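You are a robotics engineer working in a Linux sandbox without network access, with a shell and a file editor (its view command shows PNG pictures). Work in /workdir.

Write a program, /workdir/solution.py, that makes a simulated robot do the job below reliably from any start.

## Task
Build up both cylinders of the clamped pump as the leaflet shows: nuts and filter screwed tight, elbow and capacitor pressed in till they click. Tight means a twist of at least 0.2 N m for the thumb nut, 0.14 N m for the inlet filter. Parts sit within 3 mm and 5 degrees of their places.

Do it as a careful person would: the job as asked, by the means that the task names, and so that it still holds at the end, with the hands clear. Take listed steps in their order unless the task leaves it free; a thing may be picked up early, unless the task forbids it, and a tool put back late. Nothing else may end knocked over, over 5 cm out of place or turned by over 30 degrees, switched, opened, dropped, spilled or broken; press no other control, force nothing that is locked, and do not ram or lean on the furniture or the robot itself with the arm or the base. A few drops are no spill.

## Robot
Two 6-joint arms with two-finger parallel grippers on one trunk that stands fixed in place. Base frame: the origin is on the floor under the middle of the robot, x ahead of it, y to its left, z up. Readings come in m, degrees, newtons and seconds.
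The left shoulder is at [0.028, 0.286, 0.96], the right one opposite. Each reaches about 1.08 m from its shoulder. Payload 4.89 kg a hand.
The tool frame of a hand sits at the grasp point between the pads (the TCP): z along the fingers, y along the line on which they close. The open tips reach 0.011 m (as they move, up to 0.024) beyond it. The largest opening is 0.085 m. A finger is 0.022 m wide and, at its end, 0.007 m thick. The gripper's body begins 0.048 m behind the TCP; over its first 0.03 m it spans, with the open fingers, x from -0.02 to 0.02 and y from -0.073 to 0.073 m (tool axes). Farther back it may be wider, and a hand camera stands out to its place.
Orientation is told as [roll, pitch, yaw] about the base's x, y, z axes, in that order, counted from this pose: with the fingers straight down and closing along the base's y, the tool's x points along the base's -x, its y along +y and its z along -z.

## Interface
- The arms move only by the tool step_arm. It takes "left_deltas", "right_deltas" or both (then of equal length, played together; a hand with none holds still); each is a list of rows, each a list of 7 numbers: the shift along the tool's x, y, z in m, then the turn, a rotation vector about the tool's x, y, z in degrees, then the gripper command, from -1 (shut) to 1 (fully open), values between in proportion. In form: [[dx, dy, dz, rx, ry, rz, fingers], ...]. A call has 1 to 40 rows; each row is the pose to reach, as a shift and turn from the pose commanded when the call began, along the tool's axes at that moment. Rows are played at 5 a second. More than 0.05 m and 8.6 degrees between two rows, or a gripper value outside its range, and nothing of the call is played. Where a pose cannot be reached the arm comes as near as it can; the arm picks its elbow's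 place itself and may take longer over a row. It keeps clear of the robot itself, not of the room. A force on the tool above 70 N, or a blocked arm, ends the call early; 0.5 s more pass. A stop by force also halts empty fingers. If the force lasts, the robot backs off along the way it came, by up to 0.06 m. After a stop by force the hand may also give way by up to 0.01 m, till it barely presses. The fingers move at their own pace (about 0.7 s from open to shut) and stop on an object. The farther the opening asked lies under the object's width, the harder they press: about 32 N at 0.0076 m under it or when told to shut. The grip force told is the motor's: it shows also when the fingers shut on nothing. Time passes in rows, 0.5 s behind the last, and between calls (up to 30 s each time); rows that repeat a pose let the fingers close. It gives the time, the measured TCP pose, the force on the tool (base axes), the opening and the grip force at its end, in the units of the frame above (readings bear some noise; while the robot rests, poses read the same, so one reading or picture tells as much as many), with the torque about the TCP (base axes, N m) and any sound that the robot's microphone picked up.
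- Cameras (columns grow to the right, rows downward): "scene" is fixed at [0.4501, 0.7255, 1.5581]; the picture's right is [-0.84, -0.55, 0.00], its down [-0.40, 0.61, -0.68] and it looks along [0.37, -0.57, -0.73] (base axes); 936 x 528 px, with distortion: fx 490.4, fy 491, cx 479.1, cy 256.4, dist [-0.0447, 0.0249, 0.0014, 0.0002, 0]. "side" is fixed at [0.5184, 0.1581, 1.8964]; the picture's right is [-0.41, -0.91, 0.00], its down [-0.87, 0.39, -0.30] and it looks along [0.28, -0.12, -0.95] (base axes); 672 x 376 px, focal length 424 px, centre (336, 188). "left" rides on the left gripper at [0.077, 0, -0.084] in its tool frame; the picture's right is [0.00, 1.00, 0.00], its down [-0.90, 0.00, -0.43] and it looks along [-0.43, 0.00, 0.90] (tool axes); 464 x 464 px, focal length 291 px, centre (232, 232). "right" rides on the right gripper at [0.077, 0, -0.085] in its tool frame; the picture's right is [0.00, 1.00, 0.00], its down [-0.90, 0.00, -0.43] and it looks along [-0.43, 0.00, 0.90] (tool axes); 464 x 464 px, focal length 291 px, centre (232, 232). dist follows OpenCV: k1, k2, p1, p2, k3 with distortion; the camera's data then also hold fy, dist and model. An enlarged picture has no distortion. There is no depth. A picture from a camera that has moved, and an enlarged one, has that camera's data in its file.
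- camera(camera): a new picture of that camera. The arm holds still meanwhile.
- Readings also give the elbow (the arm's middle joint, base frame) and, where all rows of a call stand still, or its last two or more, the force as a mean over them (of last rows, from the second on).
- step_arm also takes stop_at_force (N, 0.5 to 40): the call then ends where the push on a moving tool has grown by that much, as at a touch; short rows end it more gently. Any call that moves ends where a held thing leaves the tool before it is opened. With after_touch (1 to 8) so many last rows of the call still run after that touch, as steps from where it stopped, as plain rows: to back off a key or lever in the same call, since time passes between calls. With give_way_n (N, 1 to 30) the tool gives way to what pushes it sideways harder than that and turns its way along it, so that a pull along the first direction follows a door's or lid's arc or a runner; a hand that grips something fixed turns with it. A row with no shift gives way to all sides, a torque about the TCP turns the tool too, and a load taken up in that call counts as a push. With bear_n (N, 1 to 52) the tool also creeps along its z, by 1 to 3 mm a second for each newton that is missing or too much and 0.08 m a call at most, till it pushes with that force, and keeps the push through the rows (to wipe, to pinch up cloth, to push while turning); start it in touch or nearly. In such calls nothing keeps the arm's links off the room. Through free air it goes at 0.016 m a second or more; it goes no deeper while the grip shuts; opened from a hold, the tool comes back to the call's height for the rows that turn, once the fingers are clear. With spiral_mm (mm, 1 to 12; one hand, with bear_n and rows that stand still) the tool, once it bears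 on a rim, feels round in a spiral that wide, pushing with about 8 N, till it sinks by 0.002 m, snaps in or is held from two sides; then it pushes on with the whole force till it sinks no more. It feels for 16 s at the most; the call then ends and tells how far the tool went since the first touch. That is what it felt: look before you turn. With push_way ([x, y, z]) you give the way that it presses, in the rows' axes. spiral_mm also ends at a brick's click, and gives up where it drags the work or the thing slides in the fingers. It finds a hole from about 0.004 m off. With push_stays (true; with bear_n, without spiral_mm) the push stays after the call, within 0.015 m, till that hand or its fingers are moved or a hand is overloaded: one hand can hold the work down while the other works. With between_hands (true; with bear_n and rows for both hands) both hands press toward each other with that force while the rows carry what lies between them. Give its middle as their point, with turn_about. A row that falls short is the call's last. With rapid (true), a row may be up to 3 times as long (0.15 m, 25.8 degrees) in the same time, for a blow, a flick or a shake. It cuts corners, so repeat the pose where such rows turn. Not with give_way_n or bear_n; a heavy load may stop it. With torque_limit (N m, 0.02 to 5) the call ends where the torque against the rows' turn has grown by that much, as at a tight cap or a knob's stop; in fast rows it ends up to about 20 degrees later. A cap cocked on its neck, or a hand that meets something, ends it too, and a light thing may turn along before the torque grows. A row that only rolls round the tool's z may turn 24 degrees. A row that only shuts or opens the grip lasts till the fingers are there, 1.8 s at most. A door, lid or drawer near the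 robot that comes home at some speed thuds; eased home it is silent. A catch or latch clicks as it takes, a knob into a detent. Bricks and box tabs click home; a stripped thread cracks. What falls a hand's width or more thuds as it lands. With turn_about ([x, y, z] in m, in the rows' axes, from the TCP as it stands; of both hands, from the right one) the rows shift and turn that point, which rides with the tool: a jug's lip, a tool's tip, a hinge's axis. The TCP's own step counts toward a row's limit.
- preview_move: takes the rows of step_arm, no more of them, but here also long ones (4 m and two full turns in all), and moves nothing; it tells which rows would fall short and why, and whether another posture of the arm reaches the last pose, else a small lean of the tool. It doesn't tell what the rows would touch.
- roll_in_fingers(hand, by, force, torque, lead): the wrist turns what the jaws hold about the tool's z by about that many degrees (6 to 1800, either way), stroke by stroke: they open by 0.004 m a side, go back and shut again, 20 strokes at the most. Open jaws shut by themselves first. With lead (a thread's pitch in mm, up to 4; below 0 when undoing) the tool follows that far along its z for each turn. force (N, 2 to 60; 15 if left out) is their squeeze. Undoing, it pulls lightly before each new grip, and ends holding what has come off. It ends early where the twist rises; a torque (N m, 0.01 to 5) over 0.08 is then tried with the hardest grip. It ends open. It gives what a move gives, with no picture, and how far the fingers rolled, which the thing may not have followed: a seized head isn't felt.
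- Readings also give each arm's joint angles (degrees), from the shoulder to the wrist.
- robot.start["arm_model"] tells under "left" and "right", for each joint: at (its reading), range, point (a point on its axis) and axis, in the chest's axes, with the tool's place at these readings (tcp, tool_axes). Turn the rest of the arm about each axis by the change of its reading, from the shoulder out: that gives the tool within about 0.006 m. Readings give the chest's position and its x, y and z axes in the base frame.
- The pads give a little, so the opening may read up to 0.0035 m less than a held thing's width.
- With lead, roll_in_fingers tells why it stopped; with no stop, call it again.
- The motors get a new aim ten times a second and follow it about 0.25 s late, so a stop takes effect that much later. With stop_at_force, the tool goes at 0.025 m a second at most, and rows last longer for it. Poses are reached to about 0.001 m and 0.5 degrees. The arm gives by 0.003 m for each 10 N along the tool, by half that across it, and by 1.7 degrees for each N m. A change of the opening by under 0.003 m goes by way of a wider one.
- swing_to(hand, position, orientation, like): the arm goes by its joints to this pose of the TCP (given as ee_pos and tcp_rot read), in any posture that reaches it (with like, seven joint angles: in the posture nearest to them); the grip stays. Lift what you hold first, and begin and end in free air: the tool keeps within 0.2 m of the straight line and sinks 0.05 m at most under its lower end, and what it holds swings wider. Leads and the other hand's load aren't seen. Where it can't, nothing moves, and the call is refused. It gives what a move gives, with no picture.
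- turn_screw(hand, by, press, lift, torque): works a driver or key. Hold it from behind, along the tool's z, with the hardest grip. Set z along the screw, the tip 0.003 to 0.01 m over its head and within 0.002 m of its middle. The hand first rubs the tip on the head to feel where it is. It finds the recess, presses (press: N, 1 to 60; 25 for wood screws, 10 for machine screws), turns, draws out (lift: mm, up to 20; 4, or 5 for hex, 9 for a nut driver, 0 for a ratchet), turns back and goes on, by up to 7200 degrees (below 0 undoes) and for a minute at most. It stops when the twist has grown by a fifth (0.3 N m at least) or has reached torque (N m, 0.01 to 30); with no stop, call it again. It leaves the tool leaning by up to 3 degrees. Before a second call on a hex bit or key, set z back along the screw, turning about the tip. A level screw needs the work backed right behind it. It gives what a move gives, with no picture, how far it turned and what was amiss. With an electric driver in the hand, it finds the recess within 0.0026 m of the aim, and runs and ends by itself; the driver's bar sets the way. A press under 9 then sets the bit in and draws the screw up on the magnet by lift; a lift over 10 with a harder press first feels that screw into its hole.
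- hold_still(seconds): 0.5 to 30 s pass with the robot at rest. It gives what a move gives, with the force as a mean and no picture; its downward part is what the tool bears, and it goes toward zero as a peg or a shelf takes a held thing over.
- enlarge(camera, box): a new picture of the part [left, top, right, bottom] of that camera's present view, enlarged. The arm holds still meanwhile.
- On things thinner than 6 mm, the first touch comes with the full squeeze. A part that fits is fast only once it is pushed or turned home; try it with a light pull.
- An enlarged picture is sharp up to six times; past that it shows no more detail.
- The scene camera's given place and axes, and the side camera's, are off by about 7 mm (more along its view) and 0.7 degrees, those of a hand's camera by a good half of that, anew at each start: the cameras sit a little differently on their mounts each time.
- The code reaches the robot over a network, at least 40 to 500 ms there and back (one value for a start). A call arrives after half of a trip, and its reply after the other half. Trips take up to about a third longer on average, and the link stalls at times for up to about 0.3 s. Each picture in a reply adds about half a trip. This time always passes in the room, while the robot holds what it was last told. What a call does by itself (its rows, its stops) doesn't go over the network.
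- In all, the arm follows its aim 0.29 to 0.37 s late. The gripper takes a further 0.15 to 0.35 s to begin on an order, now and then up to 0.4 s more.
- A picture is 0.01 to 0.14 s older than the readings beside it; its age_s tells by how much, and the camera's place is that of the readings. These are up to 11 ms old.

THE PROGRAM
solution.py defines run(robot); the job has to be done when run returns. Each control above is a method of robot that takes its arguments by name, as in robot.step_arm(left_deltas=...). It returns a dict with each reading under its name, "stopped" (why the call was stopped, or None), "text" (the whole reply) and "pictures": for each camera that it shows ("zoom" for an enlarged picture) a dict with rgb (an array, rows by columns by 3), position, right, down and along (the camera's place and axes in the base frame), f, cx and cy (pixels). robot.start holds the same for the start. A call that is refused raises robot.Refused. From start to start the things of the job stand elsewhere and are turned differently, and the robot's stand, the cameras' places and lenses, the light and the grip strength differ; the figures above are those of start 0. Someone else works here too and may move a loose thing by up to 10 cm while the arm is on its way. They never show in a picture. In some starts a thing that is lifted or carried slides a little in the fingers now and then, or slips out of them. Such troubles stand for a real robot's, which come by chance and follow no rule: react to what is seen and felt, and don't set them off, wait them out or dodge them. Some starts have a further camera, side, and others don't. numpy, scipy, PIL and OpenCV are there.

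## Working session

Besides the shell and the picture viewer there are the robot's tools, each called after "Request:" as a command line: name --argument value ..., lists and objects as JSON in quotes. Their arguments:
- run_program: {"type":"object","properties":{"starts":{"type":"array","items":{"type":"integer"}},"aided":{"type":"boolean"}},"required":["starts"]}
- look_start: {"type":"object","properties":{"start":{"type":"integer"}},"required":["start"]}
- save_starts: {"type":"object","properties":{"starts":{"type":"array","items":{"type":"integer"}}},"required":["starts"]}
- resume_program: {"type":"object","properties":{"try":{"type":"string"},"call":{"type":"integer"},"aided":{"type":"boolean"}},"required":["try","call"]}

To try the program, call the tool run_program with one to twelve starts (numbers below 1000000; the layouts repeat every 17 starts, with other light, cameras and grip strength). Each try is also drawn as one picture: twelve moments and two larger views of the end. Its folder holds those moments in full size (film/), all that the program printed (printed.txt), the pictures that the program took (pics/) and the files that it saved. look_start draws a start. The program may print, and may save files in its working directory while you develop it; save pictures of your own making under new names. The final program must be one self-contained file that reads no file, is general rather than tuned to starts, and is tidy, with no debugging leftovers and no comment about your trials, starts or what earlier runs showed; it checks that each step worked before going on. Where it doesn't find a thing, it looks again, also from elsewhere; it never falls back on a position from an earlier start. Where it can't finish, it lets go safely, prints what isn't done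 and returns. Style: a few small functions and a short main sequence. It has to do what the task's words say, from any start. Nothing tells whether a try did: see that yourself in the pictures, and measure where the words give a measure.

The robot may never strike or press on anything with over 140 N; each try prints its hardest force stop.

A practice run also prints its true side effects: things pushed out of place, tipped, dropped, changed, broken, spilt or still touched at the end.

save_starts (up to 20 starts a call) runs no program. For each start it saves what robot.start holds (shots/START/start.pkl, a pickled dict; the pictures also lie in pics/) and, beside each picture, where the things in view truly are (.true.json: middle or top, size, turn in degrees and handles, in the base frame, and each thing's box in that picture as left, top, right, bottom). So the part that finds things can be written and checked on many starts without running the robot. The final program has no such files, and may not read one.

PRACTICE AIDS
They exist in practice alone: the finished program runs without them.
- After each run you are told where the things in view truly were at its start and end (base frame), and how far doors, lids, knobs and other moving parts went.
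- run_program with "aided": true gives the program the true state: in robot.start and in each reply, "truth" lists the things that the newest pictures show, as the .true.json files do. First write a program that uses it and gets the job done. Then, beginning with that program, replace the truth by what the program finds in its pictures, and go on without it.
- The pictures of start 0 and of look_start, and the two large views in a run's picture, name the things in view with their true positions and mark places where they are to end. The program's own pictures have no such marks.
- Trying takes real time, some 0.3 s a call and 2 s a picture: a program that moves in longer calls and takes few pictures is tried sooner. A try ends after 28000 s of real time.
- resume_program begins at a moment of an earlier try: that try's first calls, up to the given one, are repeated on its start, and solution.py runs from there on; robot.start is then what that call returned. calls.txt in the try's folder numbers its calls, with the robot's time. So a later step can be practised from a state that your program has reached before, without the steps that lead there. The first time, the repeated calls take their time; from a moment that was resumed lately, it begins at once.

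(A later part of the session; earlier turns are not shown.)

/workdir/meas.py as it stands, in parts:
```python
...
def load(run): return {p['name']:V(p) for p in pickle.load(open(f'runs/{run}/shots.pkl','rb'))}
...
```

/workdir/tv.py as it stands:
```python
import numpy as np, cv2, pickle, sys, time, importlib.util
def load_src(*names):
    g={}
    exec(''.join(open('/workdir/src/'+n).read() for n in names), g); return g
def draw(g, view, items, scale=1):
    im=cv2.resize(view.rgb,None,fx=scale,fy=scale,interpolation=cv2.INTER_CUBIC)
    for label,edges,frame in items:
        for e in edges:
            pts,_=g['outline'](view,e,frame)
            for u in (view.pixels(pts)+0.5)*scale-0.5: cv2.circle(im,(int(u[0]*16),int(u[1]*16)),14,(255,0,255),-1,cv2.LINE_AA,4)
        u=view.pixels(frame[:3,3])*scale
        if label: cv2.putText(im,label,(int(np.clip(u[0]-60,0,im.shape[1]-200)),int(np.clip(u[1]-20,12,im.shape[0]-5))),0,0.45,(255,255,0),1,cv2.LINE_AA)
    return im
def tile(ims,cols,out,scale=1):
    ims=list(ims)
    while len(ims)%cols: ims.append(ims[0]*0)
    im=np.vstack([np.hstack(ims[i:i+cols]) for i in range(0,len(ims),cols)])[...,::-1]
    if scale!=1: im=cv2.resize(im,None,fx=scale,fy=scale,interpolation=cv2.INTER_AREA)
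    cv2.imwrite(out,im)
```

Request:
run_program --starts '[4,6,7,8,9,10]' --aided true

```text
start 4: the program ran to its end; ended at 81 s after 44 calls; force stops 0; side effects: none; picture: runs/009_start4/film.png
truly, at the start (base frame, m): short sleeve middle [0.631, 0.079, 0.737], turned -151.0 degrees; ported valve plate middle [0.716, 0.173, 0.73], turned 73.0 degrees; valve reed middle [0.894, 0.244, 0.742], turned -88.0 degrees; reed keeper middle [0.896, 0.196, 0.744], turned -88.0 degrees; head gasket middle [0.891, 0.316, 0.742], turned -88.0 degrees; inlet head middle [0.681, 0.425, 0.733], turned 29.0 degrees; short sleeve middle [0.724, -0.242, 0.737], turned -119.0 degrees; ported valve plate middle [0.658, -0.349, 0.73], turned -178.0 degrees; valve reed middle [0.875, -0.338, 0.742], turned -90.0 degrees; reed keeper middle [0.875, -0.29, 0.744], turned -90.0 degrees; head gasket middle [0.875, -0.41, 0.742], turned -90.0 degrees; outlet head middle [0.678, -0.489, 0.733], turned 14.0 degrees; cross pipe middle [1.035, -0.227, 0.74], turned 89.0 degrees; thumb nut middle [0.751, 0.307, 0.726], turned -63.0 degrees; thumb nut middle [0.667, -0.072, 0.726], turned 161.0 degrees; thumb nut middle [0.64, -0.01, 0.726], turned 31.0 degrees
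truly, at the end (base frame, m): short sleeve middle [0.631, 0.079, 0.737], turned -151.0 degrees; ported valve plate middle [0.716, 0.173, 0.73], turned 73.0 degrees; valve reed middle [0.894, 0.244, 0.742], turned -88.0 degrees; reed keeper middle [0.896, 0.196, 0.744], turned -88.0 degrees; head gasket middle [0.891, 0.316, 0.742], turned -88.0 degrees; inlet head middle [0.681, 0.425, 0.733], turned 29.0 degrees; short sleeve middle [0.724, -0.242, 0.737], turned -119.0 degrees; ported valve plate middle [0.658, -0.349, 0.73], turned -178.0 degrees; valve reed middle [0.875, -0.338, 0.742], turned -90.0 degrees; reed keeper middle [0.875, -0.29, 0.744], turned -90.0 degrees; head gasket middle [0.875, -0.41, 0.742], turned -90.0 degrees; outlet head middle [0.678, -0.489, 0.733], turned 14.0 degrees; cross pipe middle [1.035, -0.227, 0.74], turned 89.0 degrees; thumb nut middle [0.751, 0.307, 0.726], turned -63.0 degrees; thumb nut middle [0.667, -0.072, 0.726], turned 161.0 degrees; thumb nut middle [0.64, -0.01, 0.726], turned 31.0 degrees

start 6: the program ran to its end; ended at 87 s after 44 calls; force stops 0; side effects: none; picture: runs/009_start6/film.png
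truly, at the start (base frame, m): short sleeve middle [0.475, 0.511, 0.737], turned -60.0 degrees; ported valve plate middle [0.302, 0.59, 0.73], turned -127.0 degrees; valve reed middle [0.537, 0.703, 0.742], turned -53.0 degrees; reed keeper middle [0.566, 0.664, 0.744], turned -53.0 degrees; head gasket middle [0.493, 0.76, 0.742], turned -53.0 degrees; inlet head middle [0.278, 0.733, 0.733], turned -111.0 degrees; short sleeve middle [0.974, 0.494, 0.737], turned -141.0 degrees; ported valve plate middle [0.585, 0.276, 0.73], turned 60.0 degrees; valve reed middle [0.905, 0.252, 0.742], turned -35.0 degrees; reed keeper middle [0.865, 0.28, 0.744], turned -35.0 degrees; head gasket middle [0.964, 0.211, 0.742], turned -35.0 degrees; outlet head middle [0.819, 0.159, 0.733], turned -134.0 degrees; cross pipe middle [0.838, 0.536, 0.74], turned -65.0 degrees; thumb nut middle [0.668, 0.58, 0.726], turned -63.0 degrees; thumb nut middle [0.35, 0.677, 0.726], turned 13.0 degrees; thumb nut middle [0.774, 0.511, 0.726], turned 173.0 degrees
truly, at the end (base frame, m): short sleeve middle [0.475, 0.511, 0.737], turned -60.0 degrees; ported valve plate middle [0.302, 0.59, 0.73], turned -127.0 degrees; valve reed middle [0.537, 0.703, 0.742], turned -53.0 degrees; reed keeper middle [0.566, 0.664, 0.744], turned -53.0 degrees; head gasket middle [0.493, 0.76, 0.742], turned -53.0 degrees; inlet head middle [0.278, 0.733, 0.733], turned -111.0 degrees; short sleeve middle [0.974, 0.494, 0.737], turned -141.0 degrees; ported valve plate middle [0.585, 0.276, 0.73], turned 60.0 degrees; valve reed middle [0.905, 0.252, 0.742], turned -35.0 degrees; reed keeper middle [0.865, 0.28, 0.744], turned -35.0 degrees; head gasket middle [0.964, 0.211, 0.742], turned -35.0 degrees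; outlet head middle [0.819, 0.159, 0.733], turned -134.0 degrees; cross pipe middle [0.838, 0.536, 0.74], turned -65.0 degrees; thumb nut middle [0.668, 0.58, 0.726], turned -63.0 degrees; thumb nut middle [0.35, 0.677, 0.726], turned 13.0 degrees; thumb nut middle [0.774, 0.511, 0.726], turned 173.0 degrees

start 7: the program ran to its end; ended at 94 s after 47 calls; force stops 0; side effects: none; picture: runs/009_start7/film.png
truly, at the start (base frame, m): short sleeve middle [0.901, 0.154, 0.737], turned -66.0 degrees; ported valve plate middle [0.673, 0.558, 0.73], turned -176.0 degrees; valve reed middle [0.887, 0.439, 0.742], turned -94.0 degrees; reed keeper middle [0.883, 0.392, 0.744], turned -94.0 degrees; head gasket middle [0.892, 0.511, 0.742], turned -94.0 degrees; inlet head middle [0.725, 0.346, 0.733], turned 97.0 degrees; short sleeve middle [0.605, -0.064, 0.737], turned 70.0 degrees; ported valve plate middle [0.723, -0.137, 0.73], turned 29.0 degrees; valve reed middle [0.858, -0.192, 0.742], turned -93.0 degrees; reed keeper middle [0.861, -0.144, 0.744], turned -93.0 degrees; head gasket middle [0.854, -0.264, 0.742], turned -93.0 degrees; outlet head middle [0.667, -0.268, 0.733], turned -170.0 degrees; cross pipe middle [0.963, 0.043, 0.74], turned -156.0 degrees; thumb nut middle [0.617, 0.237, 0.726], turned 95.0 degrees; thumb nut middle [0.619, 0.386, 0.726], turned 27.0 degrees; thumb nut middle [0.624, 0.021, 0.726], turned -23.0 degrees
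truly, at the end (base frame, m): short sleeve middle [0.901, 0.154, 0.737], turned -66.0 degrees; ported valve plate middle [0.673, 0.558, 0.73], turned -176.0 degrees; valve reed middle [0.887, 0.439, 0.742], turned -94.0 degrees; reed keeper middle [0.883, 0.392, 0.744], turned -94.0 degrees; head gasket middle [0.892, 0.511, 0.742], turned -94.0 degrees; inlet head middle [0.725, 0.346, 0.733], turned 97.0 degrees; short sleeve middle [0.605, -0.064, 0.737], turned 70.0 degrees; ported valve plate middle [0.723, -0.137, 0.73], turned 29.0 degrees; valve reed middle [0.858, -0.192, 0.742], turned -93.0 degrees; reed keeper middle [0.861, -0.144, 0.744], turned -93.0 degrees; head gasket middle [0.854, -0.264, 0.742], turned -93.0 degrees; outlet head middle [0.667, -0.268, 0.733], turned -170.0 degrees; cross pipe middle [0.963, 0.043, 0.74], turned -156.0 degrees; thumb nut middle [0.617, 0.237, 0.726], turned 95.0 degrees; thumb nut middle [0.619, 0.386, 0.726], turned 27.0 degrees; thumb nut middle [0.624, 0.021, 0.726], turned -23.0 degrees

start 8: the program ran to its end; ended at 89 s after 45 calls; force stops 0; side effects: none; picture: runs/009_start8/film.png
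truly, at the start (base frame, m): short sleeve middle [0.673, 0.102, 0.737], turned -172.0 degrees; ported valve plate middle [0.623, 0.215, 0.73], turned 121.0 degrees; valve reed middle [0.825, 0.219, 0.742], turned -90.0 degrees; reed keeper middle [0.825, 0.171, 0.744], turned -90.0 degrees; head gasket middle [0.826, 0.291, 0.742], turned -90.0 degrees; inlet head middle [0.704, 0.377, 0.733], turned -22.0 degrees; short sleeve middle [0.558, -0.277, 0.737], turned -112.0 degrees; ported valve plate middle [0.693, -0.384, 0.73], turned -96.0 degrees; valve reed middle [0.828, -0.395, 0.742], turned -92.0 degrees; reed keeper middle [0.83, -0.347, 0.744], turned -92.0 degrees; head gasket middle [0.826, -0.467, 0.742], turned -92.0 degrees; outlet head middle [0.625, -0.501, 0.733], turned 106.0 degrees; cross pipe middle [0.903, -0.026, 0.74], turned -68.0 degrees; thumb nut middle [0.86, -0.203, 0.726], turned -5.0 degrees; thumb nut middle [0.671, -0.269, 0.726], turned -74.0 degrees; thumb nut middle [0.659, -0.32, 0.726], turned 19.0 degrees
truly, at the end (base frame, m): short sleeve middle [0.673, 0.102, 0.737], turned -172.0 degrees; ported valve plate middle [0.623, 0.215, 0.73], turned 121.0 degrees; valve reed middle [0.825, 0.219, 0.742], turned -90.0 degrees; reed keeper middle [0.825, 0.171, 0.744], turned -90.0 degrees; head gasket middle [0.826, 0.291, 0.742], turned -90.0 degrees; inlet head middle [0.704, 0.377, 0.733], turned -22.0 degrees; short sleeve middle [0.558, -0.277, 0.737], turned -112.0 degrees; ported valve plate middle [0.693, -0.384, 0.73], turned -96.0 degrees; valve reed middle [0.828, -0.395, 0.742], turned -92.0 degrees; reed keeper middle [0.83, -0.347, 0.744], turned -92.0 degrees; head gasket middle [0.826, -0.467, 0.742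], turned -92.0 degrees; outlet head middle [0.625, -0.501, 0.733], turned 106.0 degrees; cross pipe middle [0.903, -0.026, 0.74], turned -68.0 degrees; thumb nut middle [0.86, -0.203, 0.726], turned -5.0 degrees; thumb nut middle [0.671, -0.269, 0.726], turned -74.0 degrees; thumb nut middle [0.659, -0.32, 0.726], turned 19.0 degrees

start 9: the program ran to its end; ended at 87 s after 43 calls; force stops 0; side effects: none; picture: runs/009_start9/film.png
truly, at the start (base frame, m): short sleeve middle [0.871, -0.383, 0.737], turned 166.0 degrees; ported valve plate middle [0.827, -0.244, 0.73], turned -82.0 degrees; valve reed middle [0.776, -0.064, 0.742], turned -89.0 degrees; reed keeper middle [0.777, -0.112, 0.744], turned -89.0 degrees; head gasket middle [0.776, 0.008, 0.742], turned -89.0 degrees; inlet head middle [0.692, 0.123, 0.733], turned -77.0 degrees; short sleeve middle [0.986, -0.58, 0.737], turned -115.0 degrees; ported valve plate middle [0.616, -0.779, 0.73], turned -160.0 degrees; valve reed middle [0.775, -0.638, 0.742], turned -90.0 degrees; reed keeper middle [0.775, -0.59, 0.744], turned -90.0 degrees; head gasket middle [0.775, -0.71, 0.742], turned -90.0 degrees; outlet head middle [0.663, -0.6, 0.733], turned -171.0 degrees; cross pipe middle [0.987, -0.411, 0.74], turned -153.0 degrees; thumb nut middle [0.548, -0.354, 0.726], turned -31.0 degrees; thumb nut middle [0.548, -0.282, 0.726], turned -106.0 degrees; thumb nut middle [0.518, -0.416, 0.726], turned -121.0 degrees
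truly, at the end (base frame, m): short sleeve middle [0.871, -0.383, 0.737], turned 166.0 degrees; ported valve plate middle [0.827, -0.244, 0.73], turned -82.0 degrees; valve reed middle [0.776, -0.064, 0.742], turned -89.0 degrees; reed keeper middle [0.777, -0.112, 0.744], turned -89.0 degrees; head gasket middle [0.776, 0.008, 0.742], turned -89.0 degrees; inlet head middle [0.692, 0.123, 0.733], turned -77.0 degrees; short sleeve middle [0.986, -0.58, 0.737], turned -115.0 degrees; ported valve plate middle [0.616, -0.779, 0.73], turned -160.0 degrees; valve reed middle [0.775, -0.638, 0.742], turned -90.0 degrees; reed keeper middle [0.775, -0.59, 0.744], turned -90.0 degrees; head gasket middle [0.775, -0.71, 0.742], turned -90.0 degrees; outlet head middle [0.663, -0.6, 0.733], turned -171.0 degrees; cross pipe middle [0.987, -0.411, 0.74], turned -153.0 degrees; thumb nut middle [0.548, -0.354, 0.726], turned -31.0 degrees; thumb nut middle [0.548, -0.282, 0.726], turned -106.0 degrees; thumb nut middle [0.518, -0.416, 0.726], turned -121.0 degrees

start 10: the program ran to its end; ended at 99 s after 46 calls; force stops 0; side effects: none; picture: runs/009_start10/film.png
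truly, at the start (base frame, m): short sleeve middle [0.646, 0.18, 0.737], turned -10.0 degrees; ported valve plate middle [0.733, 0.239, 0.73], turned -166.0 degrees; valve reed middle [0.873, 0.227, 0.742], turned -90.0 degrees; reed keeper middle [0.873, 0.179, 0.744], turned -90.0 degrees; head gasket middle [0.873, 0.299, 0.742], turned -90.0 degrees; inlet head middle [0.713, 0.422, 0.733], turned -103.0 degrees; short sleeve middle [0.638, -0.293, 0.737], turned 161.0 degrees; ported valve plate middle [0.736, -0.273, 0.73], turned -102.0 degrees; valve reed middle [0.869, -0.393, 0.742], turned -90.0 degrees; reed keeper middle [0.869, -0.345, 0.744], turned -90.0 degrees; head gasket middle [0.869, -0.465, 0.742], turned -90.0 degrees; outlet head middle [0.632, -0.453, 0.733], turned 179.0 degrees; cross pipe middle [1.093, -0.345, 0.74], turned 157.0 degrees; thumb nut middle [0.654, 0.07, 0.726], turned 66.0 degrees; thumb nut middle [0.612, 0.281, 0.726], turned 170.0 degrees; thumb nut middle [0.956, -0.006, 0.726], turned -135.0 degrees
truly, at the end (base frame, m): short sleeve middle [0.646, 0.18, 0.737], turned -10.0 degrees; ported valve plate middle [0.733, 0.239, 0.73], turned -166.0 degrees; valve reed middle [0.873, 0.227, 0.742], turned -90.0 degrees; reed keeper middle [0.873, 0.179, 0.744], turned -90.0 degrees; head gasket middle [0.873, 0.299, 0.742], turned -90.0 degrees; inlet head middle [0.713, 0.422, 0.733], turned -103.0 degrees; short sleeve middle [0.638, -0.293, 0.737], turned 161.0 degrees; ported valve plate middle [0.736, -0.273, 0.73], turned -102.0 degrees; valve reed middle [0.869, -0.393, 0.742], turned -90.0 degrees; reed keeper middle [0.869, -0.345, 0.744], turned -90.0 degrees; head gasket middle [0.869, -0.465, 0.742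], turned -90.0 degrees; outlet head middle [0.632, -0.453, 0.733], turned 179.0 degrees; cross pipe middle [1.093, -0.345, 0.74], turned 157.0 degrees; thumb nut middle [0.654, 0.07, 0.726], turned 66.0 degrees; thumb nut middle [0.612, 0.281, 0.726], turned 170.0 degrees; thumb nut middle [0.956, -0.006, 0.726], turned -135.0 degrees
```

```bash
cd /workdir && head -c 7000 runs/009_start4/log.txt; grep -h "^# pump\|^# calib" runs/009_start*/log.txt
```

```text
# orange [[0.75, -0.05, 0.72], [1.14, 0.08, 0.72]]
[1] step_arm {'right_deltas': '7 rows, last [0.1491, -0.227, 0.0113, -0.1, 0.0, 0.0, 1.0]'}
    clock: 2.4 | ee_pos: [0.4792, -0.6168, 1.1023] | tcp_rot: [0.1, -0.2, 0.0] | wrist_force: [-0.2, -0.5, -1.2] | torque: [0.02, 0.0, -0.01] | finger_gap: 0.0851 | grasp_force: 0.1 | joint angles: [-42.0, -6.4, 0.0, 102.0, 95.7, 89.8, -42.0] | right joints allow a turn about the tool's z of: [210.0, -130.0]
[2] step_arm {'left_deltas': '19 rows, last [-0.1543, -0.185, 0.0236, -12.2873, 5.1594, 133.8126, 1.0]'}
    clock: 6.8 | ee_pos: [0.708, -0.0929, 1.1039] | tcp_rot: [0.0, 10.4, -134.4] | wrist_force: [0.6, 0.0, -1.5] | torque: [0.02, 0.02, -0.01] | finger_gap: 0.0852 | grasp_force: 0.1 | joint angles: [32.0, 53.1, 0.0, 18.6, 73.9, 100.2, -102.5] | left joints allow a turn about the tool's z of: [70.0, -270.0]
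[3] enlarge {'camera': 'left', 'box': [98.49528669801253, 21.480122665152606, 363.28188202089257, 286.2667179880326]}
# pump [0.7949, -0.051, 0.7219] -0.5166
[4] step_arm {'left_deltas': '3 rows, last [0.0149, 0.0234, 0.0925, -1.5205, 0.0413, 8.1889, 1.0]'}
    clock: 8.7 | ee_pos: [0.7446, -0.0847, 1.0147] | tcp_rot: [0.0, 10.6, -142.5] | wrist_force: [0.7, -0.4, -0.4] | torque: [0.03, 0.01, 0.0] | finger_gap: 0.0852 | grasp_force: 0.0 | joint angles: [30.1, 52.7, 0.0, 33.3, 90.1, 99.8, -112.7] | left joints allow a turn about the tool's z of: [60.0, -280.0]
[5] enlarge {'camera': 'left', 'box': [109.36168037626125, 28.148741245027267, 361.27386101114706, 280.06092187991305]}
# view 1 calibrate
[6] step_arm {'left_deltas': '11 rows, last [0.0094, -0.0248, -0.0187, -18.4435, -7.431, -69.834, 1.0]'}
    clock: 11.9 | ee_pos: [0.735, -0.0628, 1.0349] | tcp_rot: [20.3, -11.8, -76.1] | wrist_force: [-0.4, -1.2, -0.1] | torque: [-0.02, 0.0, -0.01] | finger_gap: 0.0852 | grasp_force: 0.3 | joint angles: [27.7, 36.6, 0.0, 65.7, 125.1, 95.0, -47.3] | left joints allow a turn about the tool's z of: [120.0, -220.0]
[7] enlarge {'camera': 'left', 'box': [116.65063922268367, 37.10421573953265, 349.13158994295907, 269.585166459808]}
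# view 2 calibrate
[8] step_arm {'left_deltas': '7 rows, last [-0.0004, 0.0744, -0.1072, 11.455, 9.5722, -41.5643, 1.0]'}
    clock: 14.3 | ee_pos: [0.7611, -0.0299, 1.1596] | tcp_rot: [0.1, -9.4, -32.4] | wrist_force: [0.1, -0.6, -0.3] | torque: [0.01, -0.04, 0.02] | finger_gap: 0.0852 | grasp_force: 0.0 | joint angles: [23.0, 48.2, 0.0, 21.0, 78.5, 88.5, -9.3] | left joints allow a turn about the tool's z of: [160.0, -180.0]
[9] enlarge {'camera': 'left', 'box': [151.71362443802155, 74.95125991679639, 310.12570159851737, 233.36333707729216]}
# view 3 calibrate
[10] step_arm {'left_deltas': '7 rows, last [-0.0226, 0.042, 0.1428, 6.1491, 4.754, -43.5597, 1.0]'}
    clock: 16.6 | ee_pos: [0.8213, -0.0198, 1.0231] | tcp_rot: [-10.3, -0.4, 10.6] | wrist_force: [0.3, 0.1, 0.9] | torque: [-0.01, -0.01, 0.0] | finger_gap: 0.0852 | grasp_force: 0.1 | joint angles: [18.8, 56.0, 0.0, 26.1, 87.5, 81.2, 29.8] | left joints allow a turn about the tool's z of: [200.0, -140.0]
[11] enlarge {'camera': 'left', 'box': [107.27818524213598, 29.522453960338737, 357.2688509394953, 279.51311965769804]}
# view 4 calibrate
[12] step_arm {'left_deltas': '10 rows, last [0.0173, 0.0332, 0.0007, -1.9813, 2.2719, -77.1323, 1.0]'}
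    clock: 19.7 | ee_pos: [0.7985, 0.0097, 1.0154] | tcp_rot: [0.0, 10.4, 87.4] | wrist_force: [0.0, -0.7, 0.0] | torque: [0.02, 0.01, 0.01] | finger_gap: 0.0852 | grasp_force: 0.1 | joint angles: [17.0, 49.6, 0.0, 38.5, 90.7, 79.9, 104.6] | left joints allow a turn about the tool's z of: [280.0, -70.0]
[13] enlarge {'camera': 'left', 'box': [105.6724649327789, 27.25311344456952, 357.2950688985955, 278.87571741038613]}
# view 5 calibrate
# calibrate left 5 rms 0.0605 max 0.1494 [-1.7076, 4.0107, 2.8656, 0.2467, -0.1145, -0.6855, -5.1723, 0.775, -0.9887, 0.6671]
# pump left [0.7898, -0.0501, 0.7209] 0.1506 19.7
[14] step_arm {'left_deltas': '16 rows, last [-0.5702, 0.3469, -0.1913, -7.9708, -8.3707, 87.081, 1.0]'}
    clock: 24.2 | ee_pos: [0.4811, 0.6187, 1.1008] | tcp_rot: [-0.2, -0.2, 0.0] | wrist_force: [-0.1, 0.0, -0.3] | torque: [-0.03, 0.01, 0.02] | finger_gap: 0.0852 | grasp_force: 0.1 | joint angles: [-42.1, -6.0, 0.0, 101.9, 95.8, 89.7, -42.1] | left joints allow a turn about the tool's z of: [130.0, -210.0]
[15] step_arm {'right_deltas': '14 rows, last [-0.3223, 0.5074, 0.0865, -7.537, 8.635, 83.1088, 1.0]'}
    clock: 27.7 | ee_pos: [0.8033, -0.1093, 1.011] | tcp_rot: [-0.3, 10.3, -83.7] | wrist_force: [0.2, 0.7, 0.6] | torque: [-0.07, -0.03, -0.02] | finger_gap: 0.0851 | grasp_force: 0.0 | joint angles: [10.0, 43.6, 0.0, 49.2, 93.1, 79.7, 93.7] | right joints allow a turn about the tool's z of: [80.0, -260.0]
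[16] enlarge {'camera': 'right', 'box': [102.6184710826372, 26.987636584180535, 358.8142088966648, 283.1833743982081]}
# view 6 calibrate
[17] step_arm {'right_deltas': '11 rows, last [0.0105, -0.0267, -0.0187, -18.4205, -7.3975, -69.8919, 1.0]'}
    clock: 31.0 | ee_pos: [0.7759, -0.108, 1.0333] | tcp_rot: [20.2, -11.5, -16.5] | wrist_force: [-0.8, 1.0, 0.3] | torque: [-0.02, -0.02, 0.03] | finger_gap: 0.0851 | grasp_force: 0.0 | joint angles: [9.5, 29.4, 0.0, 76.4, 125.0, 76.8, 26.2] | right joints allow a turn about the tool's z of: [140.0, -200.0]
[18] enlarge {'camera': 'right', 'box': [117.45789280508961, 36.930634232467696, 351.5449637874092, 271.01770521478727]}
# view 7 calibrate
[19] step_arm {'right_deltas': '8 rows, last [-0.0174, 0.0901, -0.1006, 13.3066, 14.227, -41.0251, 1.0]'}
    clock: 33.7 | ee_pos: [0.7811, -0.0571, 1.16] | tcp_rot: [0.0, -4.4, 26.5] | wrist_force: [0.3, 0.8, 0.2] | torque: [0.01, 0.02, 0.0] | finger_gap: 0.0851 | grasp_force: 0.1 | joint angles: [16.9, 47.6, 0.0, 20.2, 72.2, 89.2, -9.6] | right joints allow a turn about the tool's z of: [180.0, -160.0]
[20] enlarge {'camera': 'right', 'box': [152.00995084896257, 75.1758497370831, 311.1798209860167, 234.34571987413725]}
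# view 8 calibrate
[21] step_arm {'right_deltas': '7 rows, last [-0.0089, 0.0417, 0.1404, 8.0408, -0.0217, -43.323, 1.0]'}
    clock: 36.2 | ee_pos: [0.7808, -0.0121, 1.019] | tcp_rot: [-10.4, -0.6, 69.8] | wrist_force: [-0.4, 0.5, -0.4] | torque: [-0.02, -0.04, 0.01] | finger_gap: 0.0851 | grasp_force: 0.0 | joint angles: [22.1, 44.3, 0.0, 48.7, 101.2, 96.6, -48.0] | right joints allow a turn about the tool's z of: [220.0, -120.0]
[22] enlarge {'camera': 'right', 'box': [105.13091210631379, 27.650821685964445, 359.4787879351562, 281.99869751480685]}
# view 9 calibrate
[23] step_arm {'right_deltas': '10 rows, last [0.0186, 0.032, -0.0002, -1.9806, 2.28, -77.1615, 1.0]'}
    clock: 39.2 | ee_pos: [0.7444, -0.0184, 1.0162] | tcp_rot: [0.1, 10.6, 146.8] | wrist_force: [0.2, 0.0, -0.5] | torque: [-0.01, -0.01, 0.02] | finger_gap: 0.0851 | grasp_force: 0.1 | joint angles: [23.4, 40.2, 0.0, 55.8, 101.8, 98.9, -123.8] | right joints allow a turn about the tool's z of: [290.0, -50.0]
[24] enlar# pump [0.7916, -0.0487, 0.722] -0.1858
# calibrate left 5 rms 0.1197 max 0.2817 [1.5248, -1.887, 2.0715, 0.1136, -0.0511, -0.3194, -1.7518, -1.6492, -1.0207, 0.4024]
# pump left [0.7898, -0.0503, 0.721] 0.2166 26.6
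# calibrate right 5 rms 0.1005 max 0.2535 [1.3692, 1.2765, -1.0913, 0.493, -0.0706, 0.2004, -1.6781, -1.7904, -0.9856, 0.0008]
# pump right [0.7899, -0.0505, 0.721] -0.185 47.8
# pump [0.7949, -0.051, 0.7219] -0.5166
# calibrate left 5 rms 0.0605 max 0.1494 [-1.7076, 4.0107, 2.8656, 0.2467, -0.1145, -0.6855, -5.1723, 0.775, -0.9887, 0.6671]
# pump left [0.7898, -0.0501, 0.7209] 0.1506 19.7
# calibrate right 5 rms 0.0773 max 0.1719 [2.9004, 0.3369, -4.0289, -0.2392, -0.2324, -0.0946, -5.059, 0.6241, -1.4084, 0.2646]
# pump right [0.7899, -0.0503, 0.7205] -0.252 39.2
# pump [0.6702, 0.4557, 0.7205] 44.9873
# calibrate left 5 rms 0.0803 max 0.2132 [-0.1609, -5.4685, -1.4909, -0.0758, -0.3713, -0.2548, -6.2384, 1.6884, -0.263, 0.2118]
# pump left [0.6646, 0.4525, 0.7203] 45.1991 23.8
# calibrate right 5 rms 0.0703 max 0.2135 [1.3756, -1.2021, -6.2423, -0.0087, -0.0407, 0.1963, -6.2363, 1.7127, -0.0455, -0.2272]
# pump right [0.6646, 0.4525, 0.7205] 44.7601 47.8
# pump [0.7857, 0.1534, 0.7218] -0.2202
# calibrate left 5 rms 0.0741 max 0.1994 [-1.6222, 0.4116, 3.6287, -0.1019, -0.4652, -0.8101, 4.5376, -3.8807, -1.7704, 0.6421]
# pump left [0.7902, 0.1495, 0.7201] 0.422 24.4
# calibrate right 5 rms 0.0579 max 0.19 [2.0091, 1.8685, -3.4142, -0.2584, -0.1889, 0.4333, 3.8917, -3.9036, 0.0713, -0.3682]
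# pump right [0.7896, 0.1495, 0.7219] -0.5884 45.9
# pump [0.7445, -0.0984, 0.7217] -0.0745
# calibrate left 5 rms 0.1146 max 0.3573 [2.3314, -5.1193, 0.3582, -0.1702, 0.4542, -1.2468, -4.6188, -1.7856, -0.8303, 1.3547]
# pump left [0.7399, -0.1002, 0.7208] 1.2802 25.3
# calibrate right 5 rms 0.1159 max 0.4199 [-3.2645, 3.605, 2.5953, 0.617, -0.2766, -0.3253, -4.7095, -1.6557, -0.356, -0.036]
# pump right [0.7398, -0.1001, 0.7213] -0.1105 45.7
# pump [0.6842, -0.3525, 0.7198] 0.0065
# calibrate right 5 rms 0.0846 max 0.3134 [1.5343, 5.7759, -1.7235, -0.0812, -0.0355, 0.1131, 5.5277, 2.3928, 0.7229, -0.1522]
# pump right [0.6897, -0.3501, 0.7205] -0.1456 23.7
# calibrate left 5 rms 0.0908 max 0.3158 [-4.7571, 4.0956, -3.869, -0.0059, 0.2403, -0.2436, 5.5136, 2.8605, 1.5362, 0.4345]
# pump left [0.6897, -0.3496, 0.7213] 0.4411 49.4
```

Request:
run_program --starts '[11,12,13,14,15,16]' --aided true

```text
start 11: the program ran to its end; ended at 90 s after 47 calls; force stops 0; side effects: none; picture: runs/010_start11/film.png
truly, at the start (base frame, m): short sleeve middle [0.708, 0.231, 0.737], turned 83.0 degrees; ported valve plate middle [0.671, 0.393, 0.73], turned -177.0 degrees; valve reed middle [0.835, 0.195, 0.742], turned -93.0 degrees; reed keeper middle [0.832, 0.147, 0.744], turned -93.0 degrees; head gasket middle [0.839, 0.267, 0.742], turned -93.0 degrees; inlet head middle [0.625, 0.109, 0.733], turned -92.0 degrees; short sleeve middle [0.947, -0.17, 0.737], turned 138.0 degrees; ported valve plate middle [0.627, -0.292, 0.73], turned -75.0 degrees; valve reed middle [0.824, -0.413, 0.742], turned -86.0 degrees; reed keeper middle [0.82, -0.365, 0.744], turned -86.0 degrees; head gasket middle [0.829, -0.485, 0.742], turned -86.0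 degrees; outlet head middle [0.688, -0.55, 0.733], turned -32.0 degrees; cross pipe middle [1.048, -0.259, 0.74], turned -94.0 degrees; thumb nut middle [0.595, 0.027, 0.726], turned -78.0 degrees; thumb nut middle [0.885, -0.095, 0.726], turned -88.0 degrees; thumb nut middle [0.598, -0.368, 0.726], turned -81.0 degrees
truly, at the end (base frame, m): short sleeve middle [0.708, 0.231, 0.737], turned 83.0 degrees; ported valve plate middle [0.671, 0.393, 0.73], turned -177.0 degrees; valve reed middle [0.835, 0.195, 0.742], turned -93.0 degrees; reed keeper middle [0.832, 0.147, 0.744], turned -93.0 degrees; head gasket middle [0.839, 0.267, 0.742], turned -93.0 degrees; inlet head middle [0.625, 0.109, 0.733], turned -92.0 degrees; short sleeve middle [0.947, -0.17, 0.737], turned 138.0 degrees; ported valve plate middle [0.627, -0.292, 0.73], turned -75.0 degrees; valve reed middle [0.824, -0.413, 0.742], turned -86.0 degrees; reed keeper middle [0.82, -0.365, 0.744], turned -86.0 degrees; head gasket middle [0.829, -0.485, 0.742], turned -86.0 degrees; outlet head middle [0.688, -0.55, 0.733], turned -32.0 degrees; cross pipe middle [1.048, -0.259, 0.74], turned -94.0 degrees; thumb nut middle [0.595, 0.027, 0.726], turned -78.0 degrees; thumb nut middle [0.885, -0.095, 0.726], turned -88.0 degrees; thumb nut middle [0.598, -0.368, 0.726], turned -81.0 degrees

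start 12: the program ran to its end; ended at 87 s after 45 calls; force stops 0; side effects: none; picture: runs/010_start12/film.png
truly, at the start (base frame, m): short sleeve middle [0.617, 0.226, 0.737], turned -6.0 degrees; ported valve plate middle [0.793, 0.467, 0.73], turned 133.0 degrees; valve reed middle [0.881, 0.26, 0.742], turned -97.0 degrees; reed keeper middle [0.875, 0.212, 0.744], turned -97.0 degrees; head gasket middle [0.891, 0.331, 0.742], turned -97.0 degrees; inlet head middle [0.694, 0.304, 0.733], turned 174.0 degrees; short sleeve middle [0.637, -0.223, 0.737], turned 175.0 degrees; ported valve plate middle [0.746, -0.287, 0.73], turned -167.0 degrees; valve reed middle [0.871, -0.34, 0.742], turned -87.0 degrees; reed keeper middle [0.868, -0.292, 0.744], turned -87.0 degrees; head gasket middle [0.875, -0.412, 0.742], turned -87.0 degrees; outlet head middle [0.68, -0.511, 0.733], turned 15.0 degrees; cross pipe middle [1.056, -0.261, 0.74], turned -120.0 degrees; thumb nut middle [0.721, 0.187, 0.726], turned -140.0 degrees; thumb nut middle [0.936, -0.013, 0.726], turned -31.0 degrees; thumb nut middle [0.632, -0.05, 0.726], turned 47.0 degrees
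truly, at the end (base frame, m): short sleeve middle [0.617, 0.226, 0.737], turned -6.0 degrees; ported valve plate middle [0.793, 0.467, 0.73], turned 133.0 degrees; valve reed middle [0.881, 0.26, 0.742], turned -97.0 degrees; reed keeper middle [0.875, 0.212, 0.744], turned -97.0 degrees; head gasket middle [0.891, 0.331, 0.742], turned -97.0 degrees; inlet head middle [0.694, 0.304, 0.733], turned 174.0 degrees; short sleeve middle [0.637, -0.223, 0.737], turned 175.0 degrees; ported valve plate middle [0.746, -0.287, 0.73], turned -167.0 degrees; valve reed middle [0.871, -0.34, 0.742], turned -87.0 degrees; reed keeper middle [0.868, -0.292, 0.744], turned -87.0 degrees; head gasket middle [0.875, -0.412, 0.742], turned -87.0 degrees; outlet head middle [0.68, -0.511, 0.733], turned 15.0 degrees; cross pipe middle [1.056, -0.261, 0.74], turned -120.0 degrees; thumb nut middle [0.721, 0.187, 0.726], turned -140.0 degrees; thumb nut middle [0.936, -0.013, 0.726], turned -31.0 degrees; thumb nut middle [0.632, -0.05, 0.726], turned 47.0 degrees

start 13: the program ran to its end; ended at 83 s after 44 calls; force stops 0; side effects: none; picture: runs/010_start13/film.png
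truly, at the start (base frame, m): short sleeve middle [0.677, -0.105, 0.737], turned -26.0 degrees; ported valve plate middle [0.913, -0.356, 0.73], turned 10.0 degrees; valve reed middle [0.837, -0.12, 0.742], turned -90.0 degrees; reed keeper middle [0.837, -0.168, 0.744], turned -90.0 degrees; head gasket middle [0.837, -0.048, 0.742], turned -90.0 degrees; inlet head middle [0.616, 0.053, 0.733], turned 19.0 degrees; short sleeve middle [0.581, -0.335, 0.737], turned -149.0 degrees; ported valve plate middle [0.622, -0.666, 0.73], turned -96.0 degrees; valve reed middle [0.751, -0.736, 0.742], turned -92.0 degrees; reed keeper middle [0.753, -0.688, 0.744], turned -92.0 degrees; head gasket middle [0.748, -0.808, 0.742], turned -92.0 degrees; outlet head middle [0.601, -0.871, 0.733], turned -158.0 degrees; cross pipe middle [0.945, -0.432, 0.74], turned 174.0 degrees; thumb nut middle [0.723, -0.56, 0.726], turned -167.0 degrees; thumb nut middle [0.579, -0.111, 0.726], turned -83.0 degrees; thumb nut middle [0.593, -0.457, 0.726], turned -21.0 degrees
truly, at the end (base frame, m): short sleeve middle [0.677, -0.105, 0.737], turned -26.0 degrees; ported valve plate middle [0.913, -0.356, 0.73], turned 10.0 degrees; valve reed middle [0.837, -0.12, 0.742], turned -90.0 degrees; reed keeper middle [0.837, -0.168, 0.744], turned -90.0 degrees; head gasket middle [0.837, -0.048, 0.742], turned -90.0 degrees; inlet head middle [0.616, 0.053, 0.733], turned 19.0 degrees; short sleeve middle [0.581, -0.335, 0.737], turned -149.0 degrees; ported valve plate middle [0.622, -0.666, 0.73], turned -96.0 degrees; valve reed middle [0.751, -0.736, 0.742], turned -92.0 degrees; reed keeper middle [0.753, -0.688, 0.744], turned -92.0 degrees; head gasket middle [0.748, -0.808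, 0.742], turned -92.0 degrees; outlet head middle [0.601, -0.871, 0.733], turned -158.0 degrees; cross pipe middle [0.945, -0.432, 0.74], turned 174.0 degrees; thumb nut middle [0.723, -0.56, 0.726], turned -167.0 degrees; thumb nut middle [0.579, -0.111, 0.726], turned -83.0 degrees; thumb nut middle [0.593, -0.457, 0.726], turned -21.0 degrees

start 14: the program ran to its end; ended at 92 s after 45 calls; force stops 0; side effects: none; picture: runs/010_start14/film.png
truly, at the start (base frame, m): short sleeve middle [0.887, -0.158, 0.737], turned 54.0 degrees; ported valve plate middle [0.621, -0.074, 0.73], turned -83.0 degrees; valve reed middle [0.874, 0.145, 0.742], turned -90.0 degrees; reed keeper middle [0.874, 0.097, 0.744], turned -90.0 degrees; head gasket middle [0.875, 0.217, 0.742], turned -90.0 degrees; inlet head middle [0.678, 0.027, 0.733], turned 106.0 degrees; short sleeve middle [0.986, -0.206, 0.737], turned 59.0 degrees; ported valve plate middle [0.67, -0.375, 0.73], turned -108.0 degrees; valve reed middle [0.889, -0.453, 0.742], turned -89.0 degrees; reed keeper middle [0.888, -0.405, 0.744], turned -89.0 degrees; head gasket middle [0.89, -0.525, 0.742], turned -89.0 degrees; outlet head middle [0.679, -0.571, 0.733], turned -153.0 degrees; cross pipe middle [1.097, -0.396, 0.74], turned -121.0 degrees; thumb nut middle [0.765, 0.152, 0.726], turned -41.0 degrees; thumb nut middle [0.895, -0.058, 0.726], turned 172.0 degrees; thumb nut middle [0.769, -0.553, 0.726], turned -144.0 degrees
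truly, at the end (base frame, m): short sleeve middle [0.887, -0.158, 0.737], turned 54.0 degrees; ported valve plate middle [0.621, -0.074, 0.73], turned -83.0 degrees; valve reed middle [0.874, 0.145, 0.742], turned -90.0 degrees; reed keeper middle [0.874, 0.097, 0.744], turned -90.0 degrees; head gasket middle [0.875, 0.217, 0.742], turned -90.0 degrees; inlet head middle [0.678, 0.027, 0.733], turned 106.0 degrees; short sleeve middle [0.986, -0.206, 0.737], turned 59.0 degrees; ported valve plate middle [0.67, -0.375, 0.73], turned -108.0 degrees; valve reed middle [0.889, -0.453, 0.742], turned -89.0 degrees; reed keeper middle [0.888, -0.405, 0.744], turned -89.0 degrees; head gasket middle [0.89, -0.525, 0.742], turned -89.0 degrees; outlet head middle [0.679, -0.571, 0.733], turned -153.0 degrees; cross pipe middle [1.097, -0.396, 0.74], turned -121.0 degrees; thumb nut middle [0.765, 0.152, 0.726], turned -41.0 degrees; thumb nut middle [0.895, -0.058, 0.726], turned 172.0 degrees; thumb nut middle [0.769, -0.553, 0.726], turned -144.0 degrees

start 15: the program ran to its end; ended at 91 s after 45 calls; force stops 0; side effects: none; picture: runs/010_start15/film.png
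truly, at the start (base frame, m): short sleeve middle [0.62, -0.166, 0.737], turned -116.0 degrees; ported valve plate middle [0.729, 0.052, 0.73], turned -161.0 degrees; valve reed middle [0.887, 0.146, 0.742], turned -83.0 degrees; reed keeper middle [0.893, 0.099, 0.744], turned -83.0 degrees; head gasket middle [0.879, 0.218, 0.742], turned -83.0 degrees; inlet head middle [0.654, 0.195, 0.733], turned -85.0 degrees; short sleeve middle [0.633, -0.313, 0.737], turned -18.0 degrees; ported valve plate middle [0.66, -0.417, 0.73], turned -146.0 degrees; valve reed middle [0.84, -0.443, 0.742], turned -75.0 degrees; reed keeper middle [0.828, -0.397, 0.744], turned -75.0 degrees; head gasket middle [0.859, -0.513, 0.742], turned -75.0 degrees; outlet head middle [0.674, -0.537, 0.733], turned -63.0 degrees; cross pipe middle [1.048, -0.475, 0.74], turned -104.0 degrees; thumb nut middle [0.881, -0.092, 0.726], turned 56.0 degrees; thumb nut middle [0.921, -0.037, 0.726], turned -18.0 degrees; thumb nut middle [0.656, -0.019, 0.726], turned 127.0 degrees
truly, at the end (base frame, m): short sleeve middle [0.62, -0.166, 0.737], turned -116.0 degrees; ported valve plate middle [0.729, 0.052, 0.73], turned -161.0 degrees; valve reed middle [0.887, 0.146, 0.742], turned -83.0 degrees; reed keeper middle [0.893, 0.099, 0.744], turned -83.0 degrees; head gasket middle [0.879, 0.218, 0.742], turned -83.0 degrees; inlet head middle [0.654, 0.195, 0.733], turned -85.0 degrees; short sleeve middle [0.633, -0.313, 0.737], turned -18.0 degrees; ported valve plate middle [0.66, -0.417, 0.73], turned -146.0 degrees; valve reed middle [0.84, -0.443, 0.742], turned -75.0 degrees; reed keeper middle [0.828, -0.397, 0.744], turned -75.0 degrees; head gasket middle [0.859, -0.513, 0.742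], turned -75.0 degrees; outlet head middle [0.674, -0.537, 0.733], turned -63.0 degrees; cross pipe middle [1.048, -0.475, 0.74], turned -104.0 degrees; thumb nut middle [0.881, -0.092, 0.726], turned 56.0 degrees; thumb nut middle [0.921, -0.037, 0.726], turned -18.0 degrees; thumb nut middle [0.656, -0.019, 0.726], turned 127.0 degrees

start 16: the program ran to its end; ended at 107 s after 45 calls; force stops 0; side effects: none; picture: runs/010_start16/film.png
truly, at the start (base frame, m): short sleeve middle [0.669, 0.115, 0.737], turned 29.0 degrees; ported valve plate middle [0.667, 0.019, 0.73], turned 178.0 degrees; valve reed middle [0.851, 0.111, 0.742], turned -87.0 degrees; reed keeper middle [0.854, 0.063, 0.744], turned -87.0 degrees; head gasket middle [0.848, 0.183, 0.742], turned -87.0 degrees; inlet head middle [0.605, 0.209, 0.733], turned 105.0 degrees; short sleeve middle [1.069, -0.398, 0.737], turned 86.0 degrees; ported valve plate middle [0.657, -0.678, 0.73], turned 53.0 degrees; valve reed middle [0.817, -0.481, 0.742], turned -90.0 degrees; reed keeper middle [0.817, -0.433, 0.744], turned -90.0 degrees; head gasket middle [0.817, -0.553, 0.742], turned -90.0 degrees; outlet head middle [0.647, -0.51, 0.733], turned -169.0 degrees; cross pipe middle [0.932, -0.264, 0.74], turned -119.0 degrees; thumb nut middle [0.69, 0.245, 0.726], turned 20.0 degrees; thumb nut middle [0.818, -0.093, 0.726], turned -25.0 degrees; thumb nut middle [0.71, -0.407, 0.726], turned 105.0 degrees
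truly, at the end (base frame, m): short sleeve middle [0.669, 0.115, 0.737], turned 29.0 degrees; ported valve plate middle [0.667, 0.019, 0.73], turned 178.0 degrees; valve reed middle [0.851, 0.111, 0.742], turned -87.0 degrees; reed keeper middle [0.854, 0.063, 0.744], turned -87.0 degrees; head gasket middle [0.848, 0.183, 0.742], turned -87.0 degrees; inlet head middle [0.605, 0.209, 0.733], turned 105.0 degrees; short sleeve middle [1.069, -0.398, 0.737], turned 86.0 degrees; ported valve plate middle [0.657, -0.678, 0.73], turned 53.0 degrees; valve reed middle [0.817, -0.481, 0.742], turned -90.0 degrees; reed keeper middle [0.817, -0.433, 0.744], turned -90.0 degrees; head gasket middle [0.817, -0.553, 0.742], turned -90.0 degrees; outlet head middle [0.647, -0.51, 0.733], turned -169.0 degrees; cross pipe middle [0.932, -0.264, 0.74], turned -119.0 degrees; thumb nut middle [0.69, 0.245, 0.726], turned 20.0 degrees; thumb nut middle [0.818, -0.093, 0.726], turned -25.0 degrees; thumb nut middle [0.71, -0.407, 0.726], turned 105.0 degrees
```

```bash
cd /workdir && cat >> tv.py <<'E'
def load_views(g, run, tag=''):
    import glob
    out=[]
    for f in sorted(glob.glob(f'/workdir/runs/{run}/views/*{tag}*.pkl')):
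        d=pickle.load(open(f,'rb'))
        rgb=cv2.imdecode(d['png'],1)
        v=g['View'](dict(rgb=rgb,f=d['f'],cx=d['middle'][0]+0.5,cy=d['middle'][1]+0.5),d['camera'])
        v.info=d; v.file=f
        out.append(v)
    return out
RUNS={0:'008_start0',1:'008_start1',2:'008_start2',3:'008_start3',5:'008_start5',4:'009_start4',**{k:f'009_start{k}' for k in (6,7,8,9,10)},**{k:f'010_start{k}' for k in range(11,17)}}
E
python - <<'E'
from tv import *
g=load_src('a_head.py','b_shapes.py','c_vision.py')
for s in (14,6):
    vs=load_views(g,RUNS[s],'survey')
    order=[2,3,4,5,0,1,7,6]
    tile([vs[k].rgb for k in order],4,f'tmp/s{s}.png')
E
grep -h "^# pump [lr]" runs/010_start*/log.txt
```

```text
# pump left [0.7399, -0.1005, 0.7204] 0.4927 24.5
# pump right [0.74, -0.1, 0.7199] -0.6916 47.9
# pump left [0.7899, -0.0502, 0.7206] 0.5253 24.0
# pump right [0.7899, -0.0504, 0.7209] -0.6591 44.5
# pump right [0.7398, -0.4002, 0.721] -0.5438 22.5
# pump left [0.7398, -0.4004, 0.7203] 0.8223 47.0
# pump left [0.7898, -0.1504, 0.7211] 0.4024 27.9
# pump right [0.79, -0.1503, 0.7203] -0.2356 50.8
# pump left [0.7902, -0.1501, 0.7206] 0.5965 26.9
# pump right [0.79, -0.1499, 0.7205] 0.3588 49.0
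# pump left [0.7398, -0.1998, 0.7211] 0.8343 31.7
# pump right [0.7399, -0.2001, 0.7201] -0.095 57.3
```

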